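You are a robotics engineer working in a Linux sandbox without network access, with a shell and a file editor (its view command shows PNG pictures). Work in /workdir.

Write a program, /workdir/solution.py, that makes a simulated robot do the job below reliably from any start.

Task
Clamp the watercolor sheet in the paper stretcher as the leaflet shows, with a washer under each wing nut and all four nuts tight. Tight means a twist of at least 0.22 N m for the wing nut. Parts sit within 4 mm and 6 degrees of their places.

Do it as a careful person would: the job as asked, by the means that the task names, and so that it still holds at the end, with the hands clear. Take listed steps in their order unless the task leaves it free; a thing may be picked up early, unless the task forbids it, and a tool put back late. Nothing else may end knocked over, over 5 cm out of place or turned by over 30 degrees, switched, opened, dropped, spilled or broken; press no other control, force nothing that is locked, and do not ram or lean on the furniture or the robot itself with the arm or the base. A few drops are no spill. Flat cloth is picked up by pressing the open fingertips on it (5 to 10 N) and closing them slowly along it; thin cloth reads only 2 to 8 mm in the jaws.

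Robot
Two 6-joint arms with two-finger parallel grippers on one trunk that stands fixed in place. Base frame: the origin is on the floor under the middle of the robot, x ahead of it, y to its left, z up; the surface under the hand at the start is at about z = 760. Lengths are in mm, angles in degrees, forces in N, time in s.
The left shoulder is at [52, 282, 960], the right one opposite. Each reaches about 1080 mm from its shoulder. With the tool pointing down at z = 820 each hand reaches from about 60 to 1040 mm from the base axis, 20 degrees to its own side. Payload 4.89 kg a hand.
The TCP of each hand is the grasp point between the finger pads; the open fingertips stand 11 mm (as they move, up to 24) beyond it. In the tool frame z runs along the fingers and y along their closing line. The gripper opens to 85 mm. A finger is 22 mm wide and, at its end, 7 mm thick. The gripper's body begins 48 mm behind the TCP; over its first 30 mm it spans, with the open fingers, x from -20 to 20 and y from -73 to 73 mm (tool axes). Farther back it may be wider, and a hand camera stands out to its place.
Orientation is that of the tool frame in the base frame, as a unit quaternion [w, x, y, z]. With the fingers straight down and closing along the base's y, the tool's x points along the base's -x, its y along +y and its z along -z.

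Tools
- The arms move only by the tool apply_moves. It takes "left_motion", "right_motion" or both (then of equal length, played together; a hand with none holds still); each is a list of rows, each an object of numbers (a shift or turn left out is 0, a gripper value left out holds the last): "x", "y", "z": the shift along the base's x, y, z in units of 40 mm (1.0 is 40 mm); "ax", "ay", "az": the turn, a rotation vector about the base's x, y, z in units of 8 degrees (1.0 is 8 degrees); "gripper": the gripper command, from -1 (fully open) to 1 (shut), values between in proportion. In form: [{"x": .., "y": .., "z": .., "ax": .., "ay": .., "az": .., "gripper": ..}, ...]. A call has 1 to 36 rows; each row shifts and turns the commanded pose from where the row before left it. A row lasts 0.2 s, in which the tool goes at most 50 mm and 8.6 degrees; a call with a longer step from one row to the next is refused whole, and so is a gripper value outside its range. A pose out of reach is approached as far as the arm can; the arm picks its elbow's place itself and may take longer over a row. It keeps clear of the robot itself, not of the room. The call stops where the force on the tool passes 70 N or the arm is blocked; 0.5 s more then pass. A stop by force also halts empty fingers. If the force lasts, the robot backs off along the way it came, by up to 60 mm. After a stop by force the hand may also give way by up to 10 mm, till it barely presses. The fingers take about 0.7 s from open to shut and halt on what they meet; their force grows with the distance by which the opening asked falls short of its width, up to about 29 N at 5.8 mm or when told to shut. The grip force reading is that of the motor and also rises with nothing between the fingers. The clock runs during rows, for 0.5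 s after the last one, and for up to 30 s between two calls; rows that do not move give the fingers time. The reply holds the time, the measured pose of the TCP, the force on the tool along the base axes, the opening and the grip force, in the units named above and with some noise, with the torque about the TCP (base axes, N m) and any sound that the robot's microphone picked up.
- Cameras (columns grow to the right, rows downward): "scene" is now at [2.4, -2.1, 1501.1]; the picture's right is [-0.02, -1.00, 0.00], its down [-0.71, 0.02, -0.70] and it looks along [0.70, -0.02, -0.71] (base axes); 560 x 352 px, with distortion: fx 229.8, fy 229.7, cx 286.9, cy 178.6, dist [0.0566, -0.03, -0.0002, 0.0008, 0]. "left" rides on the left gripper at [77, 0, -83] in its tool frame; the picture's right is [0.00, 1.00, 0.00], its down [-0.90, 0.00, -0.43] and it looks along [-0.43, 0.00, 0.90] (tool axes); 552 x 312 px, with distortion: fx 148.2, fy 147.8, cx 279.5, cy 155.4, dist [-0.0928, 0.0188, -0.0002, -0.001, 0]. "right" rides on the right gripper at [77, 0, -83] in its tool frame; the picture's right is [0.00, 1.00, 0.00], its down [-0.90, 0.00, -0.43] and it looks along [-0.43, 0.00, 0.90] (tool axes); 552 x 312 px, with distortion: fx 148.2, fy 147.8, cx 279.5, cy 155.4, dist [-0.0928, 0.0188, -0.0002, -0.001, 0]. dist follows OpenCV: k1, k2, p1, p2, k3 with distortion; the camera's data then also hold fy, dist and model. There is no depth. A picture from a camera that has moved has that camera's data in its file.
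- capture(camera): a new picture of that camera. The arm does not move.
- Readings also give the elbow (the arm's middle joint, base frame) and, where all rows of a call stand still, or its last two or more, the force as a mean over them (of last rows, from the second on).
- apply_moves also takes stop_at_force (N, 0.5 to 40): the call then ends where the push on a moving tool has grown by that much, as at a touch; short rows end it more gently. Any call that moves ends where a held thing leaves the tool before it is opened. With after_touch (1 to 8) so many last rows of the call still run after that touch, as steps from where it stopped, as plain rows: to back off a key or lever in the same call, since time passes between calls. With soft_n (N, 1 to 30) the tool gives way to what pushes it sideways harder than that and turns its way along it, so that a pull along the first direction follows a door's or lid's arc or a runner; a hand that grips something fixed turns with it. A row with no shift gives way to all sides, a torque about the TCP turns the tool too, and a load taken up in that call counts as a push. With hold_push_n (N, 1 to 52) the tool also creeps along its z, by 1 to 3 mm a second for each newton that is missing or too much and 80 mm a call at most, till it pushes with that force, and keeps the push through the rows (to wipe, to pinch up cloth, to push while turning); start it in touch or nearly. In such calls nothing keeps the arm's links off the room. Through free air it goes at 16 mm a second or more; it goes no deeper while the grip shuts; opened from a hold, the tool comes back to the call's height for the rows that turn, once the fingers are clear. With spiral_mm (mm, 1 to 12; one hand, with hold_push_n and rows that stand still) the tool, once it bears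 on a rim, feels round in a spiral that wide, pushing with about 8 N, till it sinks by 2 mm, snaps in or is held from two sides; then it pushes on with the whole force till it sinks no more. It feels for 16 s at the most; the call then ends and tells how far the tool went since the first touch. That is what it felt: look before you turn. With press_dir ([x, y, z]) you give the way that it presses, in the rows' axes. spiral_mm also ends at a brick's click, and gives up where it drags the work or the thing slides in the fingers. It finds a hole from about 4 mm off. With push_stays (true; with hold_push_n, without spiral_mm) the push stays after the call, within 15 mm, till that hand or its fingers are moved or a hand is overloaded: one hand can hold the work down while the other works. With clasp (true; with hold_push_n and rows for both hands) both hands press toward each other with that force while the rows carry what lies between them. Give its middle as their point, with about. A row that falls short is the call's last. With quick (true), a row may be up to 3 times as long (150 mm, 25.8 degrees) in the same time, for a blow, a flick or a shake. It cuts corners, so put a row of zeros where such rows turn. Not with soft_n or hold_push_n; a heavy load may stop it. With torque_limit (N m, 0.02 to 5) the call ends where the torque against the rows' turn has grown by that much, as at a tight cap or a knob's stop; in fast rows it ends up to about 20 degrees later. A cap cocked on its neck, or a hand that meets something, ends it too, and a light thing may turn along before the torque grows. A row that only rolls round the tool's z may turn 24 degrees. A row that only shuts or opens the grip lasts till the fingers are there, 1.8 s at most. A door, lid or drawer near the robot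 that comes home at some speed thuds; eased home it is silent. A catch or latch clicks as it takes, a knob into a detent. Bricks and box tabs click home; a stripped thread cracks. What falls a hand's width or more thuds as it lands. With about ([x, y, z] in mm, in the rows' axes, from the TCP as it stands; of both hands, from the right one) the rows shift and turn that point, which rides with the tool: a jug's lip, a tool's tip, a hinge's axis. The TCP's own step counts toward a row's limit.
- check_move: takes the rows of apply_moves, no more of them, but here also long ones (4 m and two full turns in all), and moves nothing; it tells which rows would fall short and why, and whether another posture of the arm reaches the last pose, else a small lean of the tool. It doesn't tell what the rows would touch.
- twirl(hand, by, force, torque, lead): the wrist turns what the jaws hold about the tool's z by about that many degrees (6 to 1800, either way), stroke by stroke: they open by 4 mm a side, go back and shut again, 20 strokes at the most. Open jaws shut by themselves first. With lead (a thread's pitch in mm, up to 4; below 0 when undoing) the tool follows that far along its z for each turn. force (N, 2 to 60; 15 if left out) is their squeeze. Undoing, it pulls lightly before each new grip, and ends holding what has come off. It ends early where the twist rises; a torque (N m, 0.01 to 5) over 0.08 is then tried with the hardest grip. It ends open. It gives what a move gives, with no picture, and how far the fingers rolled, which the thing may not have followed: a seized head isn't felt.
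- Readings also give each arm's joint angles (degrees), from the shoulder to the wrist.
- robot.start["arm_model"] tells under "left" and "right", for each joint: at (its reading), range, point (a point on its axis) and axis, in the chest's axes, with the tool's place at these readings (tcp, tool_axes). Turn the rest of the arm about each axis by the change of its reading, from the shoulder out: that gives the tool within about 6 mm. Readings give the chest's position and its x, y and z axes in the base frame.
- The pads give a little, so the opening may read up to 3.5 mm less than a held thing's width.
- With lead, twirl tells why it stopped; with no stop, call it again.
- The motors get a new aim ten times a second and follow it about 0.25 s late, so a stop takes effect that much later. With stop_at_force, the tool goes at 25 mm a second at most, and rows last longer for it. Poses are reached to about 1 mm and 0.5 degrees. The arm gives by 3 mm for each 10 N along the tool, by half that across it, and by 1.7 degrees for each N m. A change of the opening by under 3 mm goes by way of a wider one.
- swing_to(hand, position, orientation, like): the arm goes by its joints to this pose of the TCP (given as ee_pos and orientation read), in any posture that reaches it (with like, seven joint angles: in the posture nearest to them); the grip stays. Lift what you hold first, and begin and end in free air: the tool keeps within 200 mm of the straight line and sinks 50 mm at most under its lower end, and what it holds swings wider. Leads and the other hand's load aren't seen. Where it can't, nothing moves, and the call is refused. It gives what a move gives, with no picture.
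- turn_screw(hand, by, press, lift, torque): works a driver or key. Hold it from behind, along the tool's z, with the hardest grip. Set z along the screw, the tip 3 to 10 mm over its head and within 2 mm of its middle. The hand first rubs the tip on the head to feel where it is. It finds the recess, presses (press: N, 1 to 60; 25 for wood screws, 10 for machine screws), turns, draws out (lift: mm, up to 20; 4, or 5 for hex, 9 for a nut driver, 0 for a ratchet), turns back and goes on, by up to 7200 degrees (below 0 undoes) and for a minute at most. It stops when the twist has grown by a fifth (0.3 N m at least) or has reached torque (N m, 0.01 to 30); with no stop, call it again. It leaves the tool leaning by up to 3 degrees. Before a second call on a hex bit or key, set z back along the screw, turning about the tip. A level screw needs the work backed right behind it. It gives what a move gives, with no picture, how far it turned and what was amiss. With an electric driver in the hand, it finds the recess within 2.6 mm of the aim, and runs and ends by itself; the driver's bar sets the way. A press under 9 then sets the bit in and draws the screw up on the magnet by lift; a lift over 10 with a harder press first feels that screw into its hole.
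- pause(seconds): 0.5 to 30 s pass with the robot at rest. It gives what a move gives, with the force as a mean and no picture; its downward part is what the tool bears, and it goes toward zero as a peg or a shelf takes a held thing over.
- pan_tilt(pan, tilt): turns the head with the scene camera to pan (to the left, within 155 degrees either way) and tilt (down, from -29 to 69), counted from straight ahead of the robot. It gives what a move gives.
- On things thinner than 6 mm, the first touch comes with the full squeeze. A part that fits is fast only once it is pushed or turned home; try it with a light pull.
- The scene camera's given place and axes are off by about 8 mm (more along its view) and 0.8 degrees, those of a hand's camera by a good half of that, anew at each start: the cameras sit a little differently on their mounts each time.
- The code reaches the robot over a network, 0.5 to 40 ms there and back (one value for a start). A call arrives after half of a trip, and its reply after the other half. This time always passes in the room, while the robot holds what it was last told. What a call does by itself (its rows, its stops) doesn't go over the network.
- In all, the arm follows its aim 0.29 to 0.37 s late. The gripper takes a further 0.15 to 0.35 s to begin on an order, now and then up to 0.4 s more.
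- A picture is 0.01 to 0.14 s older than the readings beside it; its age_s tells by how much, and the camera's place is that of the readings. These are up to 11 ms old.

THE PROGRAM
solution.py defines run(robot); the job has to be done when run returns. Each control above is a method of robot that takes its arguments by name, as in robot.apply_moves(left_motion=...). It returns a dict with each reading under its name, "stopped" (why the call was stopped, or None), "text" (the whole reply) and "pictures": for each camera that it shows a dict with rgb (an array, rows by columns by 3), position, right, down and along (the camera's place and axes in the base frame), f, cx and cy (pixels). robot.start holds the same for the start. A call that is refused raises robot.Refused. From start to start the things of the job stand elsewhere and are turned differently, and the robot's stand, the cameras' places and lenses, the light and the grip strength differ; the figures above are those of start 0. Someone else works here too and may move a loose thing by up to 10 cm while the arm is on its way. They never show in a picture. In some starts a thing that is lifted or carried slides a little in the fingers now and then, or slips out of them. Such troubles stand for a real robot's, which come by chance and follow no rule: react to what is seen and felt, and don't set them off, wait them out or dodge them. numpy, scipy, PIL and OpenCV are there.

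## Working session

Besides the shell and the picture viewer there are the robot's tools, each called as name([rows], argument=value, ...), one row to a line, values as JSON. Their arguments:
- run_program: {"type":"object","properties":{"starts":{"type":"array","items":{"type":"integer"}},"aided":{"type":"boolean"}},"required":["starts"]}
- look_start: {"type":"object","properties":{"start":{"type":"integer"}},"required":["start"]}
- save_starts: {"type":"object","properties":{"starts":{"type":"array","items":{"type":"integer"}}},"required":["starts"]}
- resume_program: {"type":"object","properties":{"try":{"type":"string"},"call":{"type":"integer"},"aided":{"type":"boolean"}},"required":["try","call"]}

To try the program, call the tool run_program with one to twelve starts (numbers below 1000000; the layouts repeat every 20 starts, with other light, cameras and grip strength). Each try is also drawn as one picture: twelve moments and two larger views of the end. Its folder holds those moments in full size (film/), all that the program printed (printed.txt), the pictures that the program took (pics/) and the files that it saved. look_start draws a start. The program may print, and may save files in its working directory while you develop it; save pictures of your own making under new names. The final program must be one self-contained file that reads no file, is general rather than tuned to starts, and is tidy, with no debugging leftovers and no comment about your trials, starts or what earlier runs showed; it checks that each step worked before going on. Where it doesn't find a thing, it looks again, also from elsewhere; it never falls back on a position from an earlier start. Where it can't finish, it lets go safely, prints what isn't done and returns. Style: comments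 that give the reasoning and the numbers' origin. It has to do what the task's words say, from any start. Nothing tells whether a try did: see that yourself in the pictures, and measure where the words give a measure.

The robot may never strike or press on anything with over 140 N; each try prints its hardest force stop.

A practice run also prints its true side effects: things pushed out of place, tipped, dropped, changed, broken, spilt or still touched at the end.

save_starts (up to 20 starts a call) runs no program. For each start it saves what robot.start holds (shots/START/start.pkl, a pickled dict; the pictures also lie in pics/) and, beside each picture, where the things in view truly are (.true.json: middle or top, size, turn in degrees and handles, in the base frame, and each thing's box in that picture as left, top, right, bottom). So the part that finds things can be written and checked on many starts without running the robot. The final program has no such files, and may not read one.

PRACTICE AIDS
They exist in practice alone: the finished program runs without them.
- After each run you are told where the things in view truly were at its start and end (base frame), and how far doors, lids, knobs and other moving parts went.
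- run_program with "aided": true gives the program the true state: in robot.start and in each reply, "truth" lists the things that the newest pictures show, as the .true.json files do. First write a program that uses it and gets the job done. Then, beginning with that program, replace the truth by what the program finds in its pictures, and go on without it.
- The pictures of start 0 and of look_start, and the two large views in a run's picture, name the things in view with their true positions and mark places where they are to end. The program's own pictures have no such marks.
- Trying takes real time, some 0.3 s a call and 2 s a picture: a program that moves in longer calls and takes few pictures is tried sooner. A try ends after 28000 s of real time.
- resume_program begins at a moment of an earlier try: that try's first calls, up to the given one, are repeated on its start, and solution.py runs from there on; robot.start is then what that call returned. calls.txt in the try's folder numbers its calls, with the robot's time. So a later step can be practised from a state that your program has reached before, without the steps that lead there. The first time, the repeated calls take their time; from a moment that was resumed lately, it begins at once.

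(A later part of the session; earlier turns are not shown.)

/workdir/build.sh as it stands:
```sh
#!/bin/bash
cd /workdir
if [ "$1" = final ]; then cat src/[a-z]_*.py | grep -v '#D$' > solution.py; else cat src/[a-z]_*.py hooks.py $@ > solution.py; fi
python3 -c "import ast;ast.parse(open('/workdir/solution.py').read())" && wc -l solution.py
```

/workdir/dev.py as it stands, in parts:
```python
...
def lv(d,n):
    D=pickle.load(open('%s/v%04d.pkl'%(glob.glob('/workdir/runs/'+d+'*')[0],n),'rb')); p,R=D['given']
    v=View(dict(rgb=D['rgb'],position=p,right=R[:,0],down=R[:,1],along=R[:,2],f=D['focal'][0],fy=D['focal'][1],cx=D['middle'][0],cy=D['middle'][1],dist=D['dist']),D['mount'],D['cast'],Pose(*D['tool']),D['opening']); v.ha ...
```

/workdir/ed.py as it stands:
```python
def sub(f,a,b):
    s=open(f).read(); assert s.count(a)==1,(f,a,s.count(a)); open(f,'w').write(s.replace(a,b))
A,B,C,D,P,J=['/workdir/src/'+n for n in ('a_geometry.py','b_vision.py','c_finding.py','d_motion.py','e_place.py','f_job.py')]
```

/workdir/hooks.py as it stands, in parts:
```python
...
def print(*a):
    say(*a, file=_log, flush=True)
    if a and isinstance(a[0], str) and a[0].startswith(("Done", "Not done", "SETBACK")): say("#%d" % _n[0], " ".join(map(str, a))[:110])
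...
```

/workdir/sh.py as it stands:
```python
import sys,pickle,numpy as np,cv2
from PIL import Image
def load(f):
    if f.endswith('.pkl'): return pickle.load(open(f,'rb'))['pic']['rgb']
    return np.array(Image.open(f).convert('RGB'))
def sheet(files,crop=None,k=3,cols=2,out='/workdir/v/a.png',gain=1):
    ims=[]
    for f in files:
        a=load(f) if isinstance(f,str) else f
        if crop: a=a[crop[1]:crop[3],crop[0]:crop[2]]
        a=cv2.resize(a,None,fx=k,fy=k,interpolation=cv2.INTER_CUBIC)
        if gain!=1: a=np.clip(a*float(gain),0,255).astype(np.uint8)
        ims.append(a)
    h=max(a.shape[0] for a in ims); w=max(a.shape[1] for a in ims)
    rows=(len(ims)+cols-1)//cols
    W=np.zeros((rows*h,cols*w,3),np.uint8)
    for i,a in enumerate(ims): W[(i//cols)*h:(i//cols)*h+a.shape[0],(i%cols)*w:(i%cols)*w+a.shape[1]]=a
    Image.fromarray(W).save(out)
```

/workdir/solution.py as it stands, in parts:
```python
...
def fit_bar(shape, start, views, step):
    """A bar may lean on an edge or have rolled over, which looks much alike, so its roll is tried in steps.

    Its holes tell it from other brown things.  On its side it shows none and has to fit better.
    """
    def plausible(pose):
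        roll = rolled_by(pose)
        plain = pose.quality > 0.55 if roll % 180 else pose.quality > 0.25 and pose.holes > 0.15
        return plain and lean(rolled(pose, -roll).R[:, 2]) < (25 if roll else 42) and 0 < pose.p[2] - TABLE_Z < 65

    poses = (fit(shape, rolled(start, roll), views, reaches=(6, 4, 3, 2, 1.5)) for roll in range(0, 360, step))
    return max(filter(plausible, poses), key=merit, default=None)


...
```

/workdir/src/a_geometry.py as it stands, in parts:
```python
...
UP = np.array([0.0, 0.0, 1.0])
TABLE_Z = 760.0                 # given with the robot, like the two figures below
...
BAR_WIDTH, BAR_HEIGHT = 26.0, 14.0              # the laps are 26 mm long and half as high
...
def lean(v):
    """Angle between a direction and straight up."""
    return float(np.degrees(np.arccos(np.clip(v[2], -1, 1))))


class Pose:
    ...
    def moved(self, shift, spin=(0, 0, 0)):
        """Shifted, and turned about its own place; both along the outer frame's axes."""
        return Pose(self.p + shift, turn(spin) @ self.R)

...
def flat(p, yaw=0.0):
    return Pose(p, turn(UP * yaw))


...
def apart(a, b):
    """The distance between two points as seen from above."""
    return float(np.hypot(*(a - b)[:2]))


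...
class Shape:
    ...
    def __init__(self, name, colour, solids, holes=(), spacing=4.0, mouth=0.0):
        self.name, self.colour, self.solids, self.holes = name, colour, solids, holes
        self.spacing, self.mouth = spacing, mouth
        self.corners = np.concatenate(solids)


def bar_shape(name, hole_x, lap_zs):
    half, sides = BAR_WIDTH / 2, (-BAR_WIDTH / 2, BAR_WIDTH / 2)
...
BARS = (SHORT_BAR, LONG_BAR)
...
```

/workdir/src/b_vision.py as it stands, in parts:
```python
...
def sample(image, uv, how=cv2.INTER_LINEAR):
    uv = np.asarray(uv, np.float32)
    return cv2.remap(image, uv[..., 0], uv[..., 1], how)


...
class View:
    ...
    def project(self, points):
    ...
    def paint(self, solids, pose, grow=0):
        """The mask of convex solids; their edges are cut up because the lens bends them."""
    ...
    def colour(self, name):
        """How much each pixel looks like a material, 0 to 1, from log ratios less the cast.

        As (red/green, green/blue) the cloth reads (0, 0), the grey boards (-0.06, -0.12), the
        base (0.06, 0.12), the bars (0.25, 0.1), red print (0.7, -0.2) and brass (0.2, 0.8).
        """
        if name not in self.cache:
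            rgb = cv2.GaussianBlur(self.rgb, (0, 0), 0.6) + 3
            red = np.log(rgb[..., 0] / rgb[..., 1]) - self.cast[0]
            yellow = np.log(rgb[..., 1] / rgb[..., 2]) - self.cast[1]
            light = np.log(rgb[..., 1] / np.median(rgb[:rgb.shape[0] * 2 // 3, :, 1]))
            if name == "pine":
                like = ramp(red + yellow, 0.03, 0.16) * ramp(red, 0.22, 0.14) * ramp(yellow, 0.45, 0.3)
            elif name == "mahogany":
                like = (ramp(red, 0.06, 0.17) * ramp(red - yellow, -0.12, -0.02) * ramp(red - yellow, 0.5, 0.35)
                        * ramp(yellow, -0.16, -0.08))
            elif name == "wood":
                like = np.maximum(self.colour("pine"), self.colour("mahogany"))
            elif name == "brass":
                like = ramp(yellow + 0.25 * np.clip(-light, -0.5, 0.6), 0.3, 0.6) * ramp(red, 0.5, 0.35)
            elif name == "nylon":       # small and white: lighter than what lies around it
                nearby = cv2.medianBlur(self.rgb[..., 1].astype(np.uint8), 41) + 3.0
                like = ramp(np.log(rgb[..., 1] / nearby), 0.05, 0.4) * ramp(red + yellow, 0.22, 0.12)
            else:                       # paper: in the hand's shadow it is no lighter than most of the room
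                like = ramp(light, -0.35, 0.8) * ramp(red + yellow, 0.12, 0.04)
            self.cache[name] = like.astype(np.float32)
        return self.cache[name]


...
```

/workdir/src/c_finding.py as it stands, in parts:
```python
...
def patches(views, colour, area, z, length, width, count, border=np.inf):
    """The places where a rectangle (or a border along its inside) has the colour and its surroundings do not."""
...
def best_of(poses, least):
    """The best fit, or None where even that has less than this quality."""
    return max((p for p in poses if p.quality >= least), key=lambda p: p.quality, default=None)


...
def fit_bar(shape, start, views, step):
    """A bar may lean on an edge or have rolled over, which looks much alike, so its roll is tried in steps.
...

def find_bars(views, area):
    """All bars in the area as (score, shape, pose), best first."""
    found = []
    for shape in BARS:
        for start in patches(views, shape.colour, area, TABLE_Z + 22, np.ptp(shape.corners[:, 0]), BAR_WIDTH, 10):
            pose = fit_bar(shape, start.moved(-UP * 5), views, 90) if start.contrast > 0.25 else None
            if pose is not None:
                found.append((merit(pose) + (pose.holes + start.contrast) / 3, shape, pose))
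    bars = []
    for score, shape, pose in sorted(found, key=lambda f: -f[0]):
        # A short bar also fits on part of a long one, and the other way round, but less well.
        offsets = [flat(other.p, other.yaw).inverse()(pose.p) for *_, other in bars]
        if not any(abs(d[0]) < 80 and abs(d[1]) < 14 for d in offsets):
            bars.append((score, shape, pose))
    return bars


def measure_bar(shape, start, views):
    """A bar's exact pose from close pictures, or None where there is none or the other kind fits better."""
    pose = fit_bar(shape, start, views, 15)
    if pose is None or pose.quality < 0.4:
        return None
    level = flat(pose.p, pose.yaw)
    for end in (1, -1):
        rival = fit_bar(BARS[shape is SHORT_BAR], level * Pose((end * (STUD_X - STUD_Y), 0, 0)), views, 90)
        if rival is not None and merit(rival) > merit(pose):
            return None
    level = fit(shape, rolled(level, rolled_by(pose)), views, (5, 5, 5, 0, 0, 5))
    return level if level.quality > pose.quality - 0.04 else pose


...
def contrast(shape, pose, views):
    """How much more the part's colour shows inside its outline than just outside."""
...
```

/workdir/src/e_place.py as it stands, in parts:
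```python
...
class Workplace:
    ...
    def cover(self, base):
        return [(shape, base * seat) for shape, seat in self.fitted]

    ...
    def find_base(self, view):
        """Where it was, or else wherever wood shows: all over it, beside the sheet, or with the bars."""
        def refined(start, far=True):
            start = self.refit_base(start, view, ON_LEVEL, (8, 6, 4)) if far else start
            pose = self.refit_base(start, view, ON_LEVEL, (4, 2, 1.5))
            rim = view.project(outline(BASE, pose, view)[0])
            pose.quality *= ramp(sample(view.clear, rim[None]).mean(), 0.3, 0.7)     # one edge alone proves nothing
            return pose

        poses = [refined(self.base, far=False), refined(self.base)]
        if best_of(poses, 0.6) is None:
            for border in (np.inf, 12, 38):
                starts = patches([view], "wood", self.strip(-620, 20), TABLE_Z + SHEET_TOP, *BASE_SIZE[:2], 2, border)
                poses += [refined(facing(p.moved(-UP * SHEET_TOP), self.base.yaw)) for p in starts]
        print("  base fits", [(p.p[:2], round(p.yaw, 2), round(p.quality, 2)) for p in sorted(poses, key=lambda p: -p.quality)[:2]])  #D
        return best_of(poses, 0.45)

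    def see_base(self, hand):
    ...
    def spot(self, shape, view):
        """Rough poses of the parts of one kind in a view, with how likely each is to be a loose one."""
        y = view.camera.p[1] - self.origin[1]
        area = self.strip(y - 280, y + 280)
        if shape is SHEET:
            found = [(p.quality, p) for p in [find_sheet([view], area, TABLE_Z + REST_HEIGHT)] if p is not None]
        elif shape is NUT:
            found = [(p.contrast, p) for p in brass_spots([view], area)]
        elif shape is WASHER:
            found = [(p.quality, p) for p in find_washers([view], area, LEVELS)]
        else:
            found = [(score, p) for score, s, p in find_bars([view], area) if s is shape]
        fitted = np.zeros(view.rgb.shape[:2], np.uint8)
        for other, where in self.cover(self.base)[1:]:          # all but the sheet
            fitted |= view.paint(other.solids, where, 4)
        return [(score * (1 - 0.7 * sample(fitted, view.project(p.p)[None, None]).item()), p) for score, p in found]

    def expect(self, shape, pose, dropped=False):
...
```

View /workdir/v/a.png

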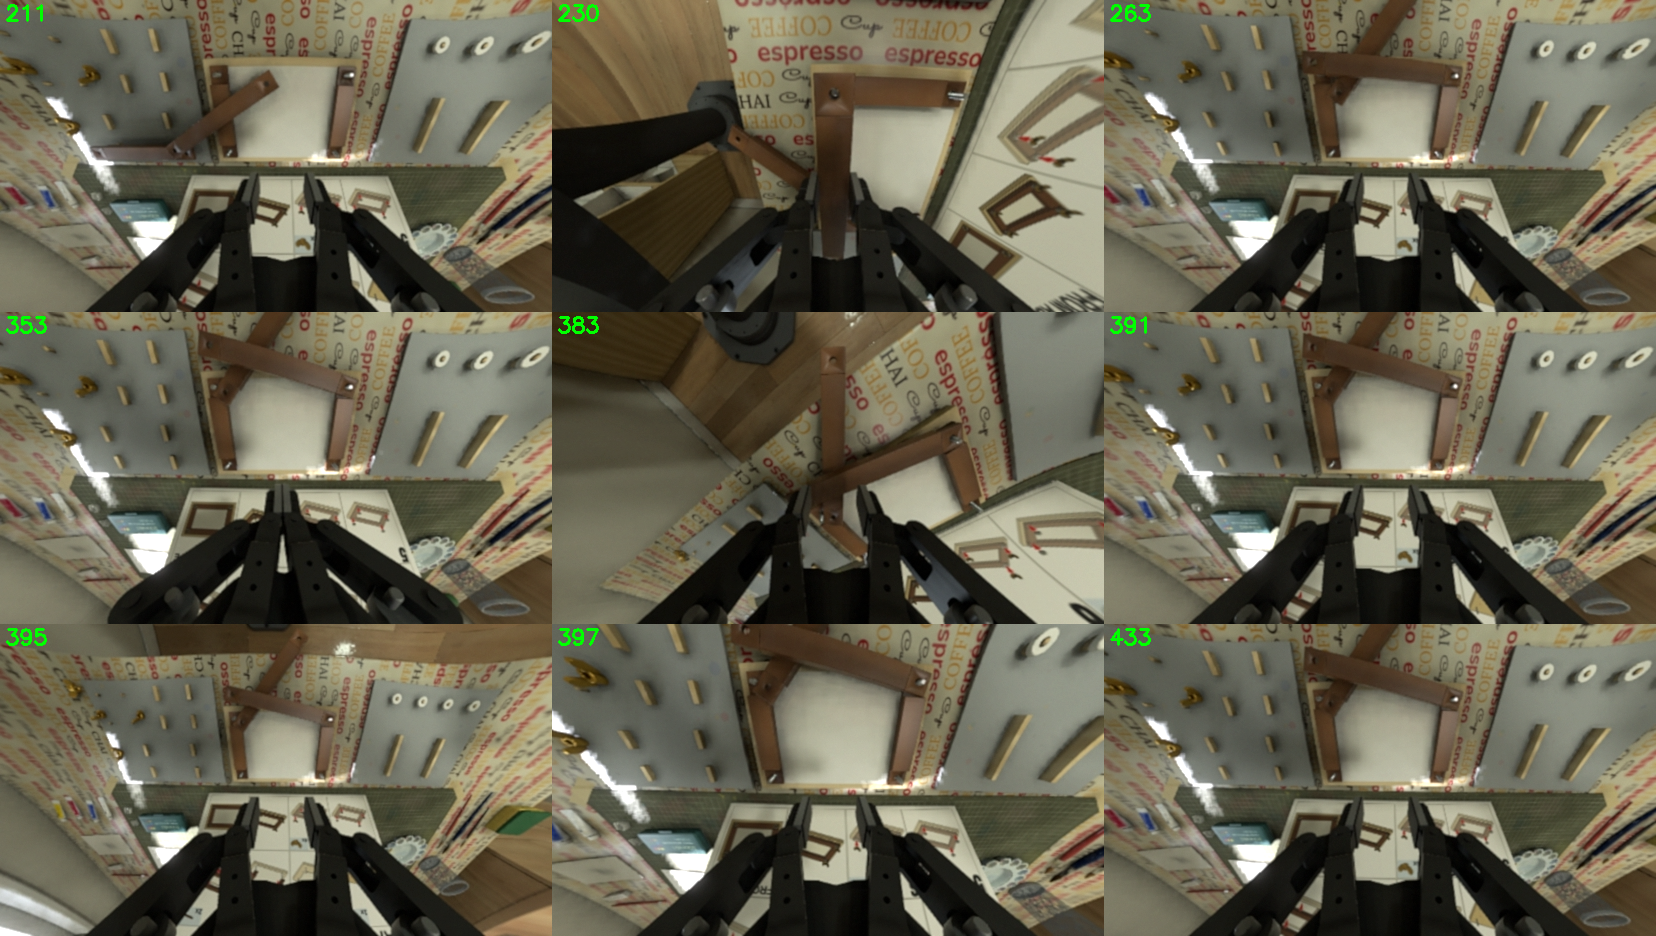

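```bash
cd /workdir && ls runs/023_start194/v02[01]*.pkl; cat > t44.py <<'EOF'
from dev import *
for n in (211,213):
    v=lv('023_start194',n); y=v.camera.p[1]
    print(n,v.camera.p)
    for sc,s,p in find_bars([v],(508,908,y-280,y+280)): print('  ',s.name,round(sc,2),p.p,round(p.yaw),round(lean(p.R[:,2])),round(p.quality,2),round(p.holes,2))
    for p in patches([v],'mahogany',(508,908,y-280,y+280),782,210,26,10): print('   patch',p.p,round(p.yaw),round(p.contrast,2))
EOF
python3 t44.py
```

```text
runs/023_start194/v0211.pkl
runs/023_start194/v0213.pkl
runs/023_start194/v0215.pkl
runs/023_start194/v0217.pkl
211 [ 705.94   77.3  1024.12]
   long bar 1.16 [749.27 -20.46 786.74] 122 17 0.61 0.39
   long bar 0.78 [713.79 -15.2  780.57] 3 10 0.42 0.19
   long bar 0.78 [783.45 172.93 788.47] 8 20 0.4 0.3
   patch [748.5 -20.7 782. ] 124 0.65
   patch [719.25 -17.45 782.  ] 4 0.47
   patch [781.  174.3 782. ] 0 0.33
   patch [703.   249.05 782.  ] 0 0.29
   patch [ 803.75 -150.7   782.  ] 104 0.25
   patch [738.75 200.3  782.  ] 0 0.24
   patch [758.25  11.8  782.  ] 144 0.21
   patch [712.75 -14.2  782.  ] 96 0.2
   patch [732.25 -43.45 782.  ] 148 0.18
   patch [813.5 -72.7 782. ] 88 0.17
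213 [ 691.23  -32.81 1003.32]
   short bar 1.07 [749.33 178.64 782.21] 1 93 0.87 0.0
   long bar 1.02 [ 819.83 -187.74  773.15] 88 6 0.59 0.28
   short bar 0.89 [ 804.1  -150.61  800.29] 85 87 0.67 0.0
   short bar 0.84 [749.75 -12.18 784.2 ] 1 11 0.4 0.25
   long bar 0.73 [713.09 239.06 775.53] 26 33 0.44 0.19
   short bar 0.73 [707.67 259.17 764.32] -5 37 0.4 0.25
   short bar 0.64 [696.14  79.27 788.97] 122 162 0.41 0.22
   patch [751.75  -7.31 782.  ] 124 0.56
   patch [ 813.5  -186.06  782.  ] 88 0.52
   patch [719.25 181.19 782.  ] 176 0.49
   patch [777.75 -10.56 782.  ] 0 0.41
   patch [ 842.75 -143.81  782.  ] 124 0.28
   patch [703.   229.94 782.  ] 0 0.26
   patch [742.   -39.81 782.  ] 148 0.26
   patch [ 790.75 -111.31  782.  ] 104 0.2
   patch [719.25  -4.06 782.  ] 100 0.17
   patch [771.25  25.19 782.  ] 28 0.17
```

```bash
cd /workdir && grep -A1 -E "^#(353|391|393|395|397|399|433) look" runs/023_start194/log.txt | grep base | sed -E 's/array//g' | cut -c1-120; cat t39.py; for r in runs/02[0-3]*; do grep -h "base fits" $r/log.txt | sed -E 's/.*\[\(array\(\[[^]]*\]\), [-0-9.]+, ([0-9.]+)\).*/\1/' ; done | sort -n | awk '{a[NR]=$1} END{print NR, a[int(NR*0.01)+1],a[int(NR*0.02)],a[int(NR*0.05)],a[int(NR*0.1)],a[int(NR*0.5)]}'
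```

```text
  base fits [(([748.62,  80.49]), 90.95, np.float64(0.45)), (([748.6 ,  81.05]), 90.98, np.float64(0.42))]
  base fits [(([748.35,  80.53]), 91.0, np.float64(0.4)), (([748.34,  81.04]), 91.07, np.float64(0.38))]
  base fits [(([748.12,  81.06]), 91.18, np.float64(0.4)), (([748.  ,  81.16]), 91.24, np.float64(0.4))]
  base fits [(([747.27,  81.56]), 91.52, np.float64(0.37)), (([747.06,  80.21]), 90.49, np.float64(0.33))]
  base fits [(([748.87,  80.96]), 90.91, np.float64(0.41)), (([748.86,  80.96]), 90.91, np.float64(0.41))]
  base fits [(([748.19,  80.44]), 91.0, np.float64(0.43)), (([748.12,  81.25]), 91.09, np.float64(0.4))]
  base fits [(([748.12,  80.2 ]), 91.01, np.float64(0.47)), (([747.94,  81.47]), 91.17, np.float64(0.41))]
# all logged bar inspections with measure_bar; the start is taken from the last look's pose
from dev import *
import re
from multiprocessing import Pool
def cases():
    for d in sorted(glob.glob('runs/01[69]_*')+glob.glob('runs/02*_*')):
        looks=[]; r=os.path.basename(d)
        for l in open(d+'/log.txt'):
            m=re.match(r'#(\d+) look',l)
            if m: looks.append(int(m[1]))
            m=re.match(r'locate (short|long) bar \[(.*?)\] -> (?:\(array\(\[(.*?)\]\), (\S+), (\S+)\)|None)',l)
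            if m: yield r,looks[-(3 if r>'021' else 2):],m[1],np.array(m[2].split(),float),m[3] and (np.array(m[3].split(','),float),float(m[5]))
def work(c):
    r,ns,kind,g,old=c; shape=SHORT_BAR if kind=='short' else LONG_BAR
    V=[lv(r,n) for n in ns]; yaw=heading(-V[-1].tool.R[:,0])
    p=measure_bar(shape,flat(g,yaw),V)
    same=(p is None and old is None) or (p is not None and old is not None and np.abs(p.p-old[0]).max()<1.5 and abs(lean(p.R[:,2])-old[1])<7)
    return same,'%s %d %s guess %s old %s new %s'%(r,ns[-1],kind,g.round(),old and (old[0].round(1),old[1]),p and (p.p.round(1),round(lean(p.R[:,2])),round(p.quality,2),round(p.holes,2)))
if __name__=='__main__':
    n=0
    for same,t in Pool(2).imap(work,list(cases())):
        n+=same
        if not same: print(re.sub(r' +',' ',t.replace('array','')),flush=True)
    print(n,'same')
420 base base base base base
```

```bash
cd /workdir && python3 - <<'EOF'
from ed import *
sub(P, '''        return best_of(poses, 0.45)
''', '''        # Something that has fallen onto it may hide half of its rim; that will do where it has not moved.
        return best_of([p for p in poses if p.quality > 0.45 or apart(p.p, self.base.p) < 3], 0.3)
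''')
sub(P, '''            found = [(score, p) for score, s, p in find_bars([view], area) if s is shape]
        fitted = np.zeros(view.rgb.shape[:2], np.uint8)
        for other, where in self.cover(self.base)[1:]:          # all but the sheet
            fitted |= view.paint(other.solids, where, 4)
        return [(score * (1 - 0.7 * sample(fitted, view.project(p.p)[None, None]).item()), p) for score, p in found]
''', '''            found = [(p.contrast, p) for p in bar_spots(shape, [view], area)]
        fitted = np.zeros(view.rgb.shape[:2], np.uint8)
        for other, where in self.cover(self.base)[1:]:          # all but the sheet
            fitted |= view.paint(other.solids, where, 4)
        shares = [sample(fitted, view.project(p(shape.spine))[None]).mean() for _, p in found]
        return [(score * (1 - 0.7 * share), p) for (score, p), share in zip(found, shares)]
''')
sub(A, '''        self.corners = np.concatenate(solids)
''', '''        self.corners = np.concatenate(solids)
        self.length = np.ptp(self.corners[:, 0])
        self.spine = np.outer(np.linspace(-0.4, 0.4, 9), (self.length, 0, 0))
''')
sub(C, '''def find_bars(views, area):
    """All bars in the area as (score, shape, pose), best first."""
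    found = []
    for shape in BARS:
        for start in patches(views, shape.colour, area, TABLE_Z + 22, np.ptp(shape.corners[:, 0]), BAR_WIDTH, 10):
            pose = fit_bar(shape, start.moved(-UP * 5), views, 90) if start.contrast > 0.25 else None
''', '''def bar_spots(shape, views, area):
    """Where bars may be, best first.  They come on rests, with their middles about 20 mm over the table."""
    return [p for p in patches(views, shape.colour, area, TABLE_Z + 20, shape.length, BAR_WIDTH, 10) if p.contrast > 0.25]


def find_bars(views, area):
    """All bars in the area as (score, shape, pose), best first."""
    found = []
    for shape in BARS:
        for start in bar_spots(shape, views, area):
            pose = fit_bar(shape, start.moved(-UP * 3), views, 90)
''')
sub(C, '''def measure_bar(shape, start, views):
    """A bar's exact pose from close pictures, or None where there is none or the other kind fits better."""
    pose = fit_bar(shape, start, views, 15)
''', '''def measure_bar(shape, guess, views):
    """A bar's exact pose from close pictures, or None where there is none or the other kind fits better.

    A guess from one picture may be off in height, and sideways by what that makes in a slanting view.
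    """
    near = (flat((*guess((0, y, 0))[:2], TABLE_Z + z), guess.yaw) for y in range(-15, 16, 5) for z in range(7, 50, 5))
    pose = fit_bar(shape, max(near, key=lambda p: contrast(shape, p, views)), views, 15)
''')
EOF
(time python3 t39.py) > t39.out 2>&1 &
sleep 570; cat t39.out
```

```text
019_start102 112 long guess [ 780. -305. 777.] old (([ 778.8, -306.6, 779. ]), 6.2) new (([ 779.7, -306.3, 777.4]), 7, 0.75, 0.47)
019_start102 200 long guess [ 779. -322. 781.] old None new (([ 772.4, -318. , 782.7]), 90, 0.58, 0.0)
019_start102 240 long guess [ 781. -308. 772.] old None new (([ 777.1, -306.9, 778.8]), 7, 0.78, 0.27)
019_start117 103 short guess [ 549. -159. 772.] old (([ 547.5, -158.9, 773. ]), 36.7) new (([ 547.9, -158.9, 771.6]), 24, 0.82, 0.94)
019_start117 120 short guess [ 548. -159. 773.] old (([ 554.7, -158.6, 774.4]), 42.8) new (([ 554.7, -158.7, 775.2]), 14, 0.65, 0.47)
020_start129 166 long guess [ 731. -149. 783.] old None new (([ 732.2, -155.6, 773.2]), 176, 0.57, 0.51)
020_start129 188 long guess [ 725. -158. 780.] old (([ 729.7, -164. , 773.8]), 4.0) new (([ 732.7, -156.3, 772. ]), 174, 0.56, 0.86)
020_start129 199 long guess [ 730. -164. 774.] old (([ 729.8, -164.1, 773.7]), 4.1) new (([ 732.3, -155.8, 773.1]), 176, 0.59, 0.73)
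020_start129 215 long guess [ 730. -164. 774.] old (([ 729.9, -164.6, 773.3]), 2.2) new (([ 732.5, -156. , 772.8]), 178, 0.6, 0.89)
020_start133 176 long guess [ 817. -203. 778.] old None new (([ 815.2, -199. , 784.6]), 6, 0.59, 0.25)
021_start140 208 short guess [ 814. -153. 787.] old (([ 815.8, -154.6, 783.4]), 180.0) new None
021_start149 102 short guess [ 725. -463. 771.] old (([ 723.2, -463.8, 774.5]), 180.0) new None
021_start149 114 short guess [ 723. -464. 774.] old (([ 723. , -463.1, 775.4]), 180.0) new None
021_start149 151 short guess [631. -25. 788.] old (([630.7, -22.8, 787.9]), 0.0) new None
021_start149 232 short guess [633. -25. 810.] old (([631.8, -38.1, 788.8]), 128.7) new None
021_start149 245 short guess [632. -38. 789.] old (([631.8, -44.6, 788.8]), 51.4) new None
021_start149 258 short guess [632. -45. 789.] old (([627.7, -45.7, 793.6]), 90.0) new None
021_start149 279 short guess [628. -46. 794.] old (([626.6, -45.8, 794.7]), 91.5) new (([626.9, -55.7, 794.7]), 92, 0.69, 0.0)
021_start149 297 short guess [627. -46. 795.] old (([626.5, -48.5, 794.6]), 92.0) new None
021_start149 317 short guess [626. -49. 795.] old (([634.3, -54.9, 784.6]), 72.2) new (([634.2, -53.1, 784.7]), 72, 0.68, 0.0)
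021_start149 340 short guess [634. -55. 785.] old (([631.7, -54.2, 788. ]), 55.5) new None
```

```bash
cd /workdir; pgrep -af t39.py; sleep 100; tail -n +22 t39.out; diff <(cat src_old6/c_finding.py) src/c_finding.py | head -60
```

```text
021_start158 286 long guess [792. -9. 785.] old (([790.6, -7. , 793.5]), 51.9) new (([793.3, -11.4, 788.1]), 104, 0.67, 0.0)
023_start194 508 long guess [625. 56. 782.] old (([624.4, 56.7, 782.7]), 11.9) new None
243 same

real	14m15.364s
user	26m3.477s
sys	0m3.289s
68c68
<     """The leaflet is white too, but only the sheet has the four holes."""
---
>     """The leaflet is white too, but only the sheet has this very size and the four holes."""
71c71
<     return best_of([p for p in poses if p.holes > 0.4 and contrast(SHEET, p, views) > 0.15], 0.5)
---
>     return best_of([p for p in poses if (p.holes > 0.4 or p.quality > 0.7) and contrast(SHEET, p, views) > 0.15], 0.5)
100a101,105
> def bar_spots(shape, views, area):
>     """Where bars may be, best first.  They come on rests, with their middles about 20 mm over the table."""
>     return [p for p in patches(views, shape.colour, area, TABLE_Z + 20, shape.length, BAR_WIDTH, 10) if p.contrast > 0.25]
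> 
> 
105,106c110,111
<         for start in patches(views, shape.colour, area, TABLE_Z + 22, np.ptp(shape.corners[:, 0]), BAR_WIDTH, 10):
<             pose = fit_bar(shape, start.moved(-UP * 5), views, 90) if start.contrast > 0.25 else None
---
>         for start in bar_spots(shape, views, area):
>             pose = fit_bar(shape, start.moved(-UP * 3), views, 90)
118,120c123,129
< def measure_bar(shape, start, views):
<     """A bar's exact pose from close pictures, or None where there is none or the other kind fits better."""
<     pose = fit_bar(shape, start, views, 15)
---
> def measure_bar(shape, guess, views):
>     """A bar's exact pose from close pictures, or None where there is none or the other kind fits better.
> 
>     A guess from one picture may be off in height, and sideways by what that makes in a slanting view.
>     """
>     near = (flat((*guess((0, y, 0))[:2], TABLE_Z + z), guess.yaw) for y in range(-15, 16, 5) for z in range(7, 50, 5))
>     pose = fit_bar(shape, max(near, key=lambda p: contrast(shape, p, views)), views, 15)
```

```bash
cd /workdir && python3 - <<'EOF'
from ed import *
sub(C, '''    Its holes tell it from other brown things.  On its side it shows none and has to fit better.
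''', '''    Its holes tell it from other brown things; where they do not show, it has to fit better.
''')
sub(C, '''        plain = pose.quality > 0.55 if roll % 180 else pose.quality > 0.25 and pose.holes > 0.15
''', '''        plain = pose.quality > (0.25 if pose.holes > 0.15 else 0.55)
''')
EOF
./build.sh; cp solution.py sol_024.py; (time python3 t39.py) > t39b.out 2>&1 &
sleep 1
```

```text
1783 solution.py
```

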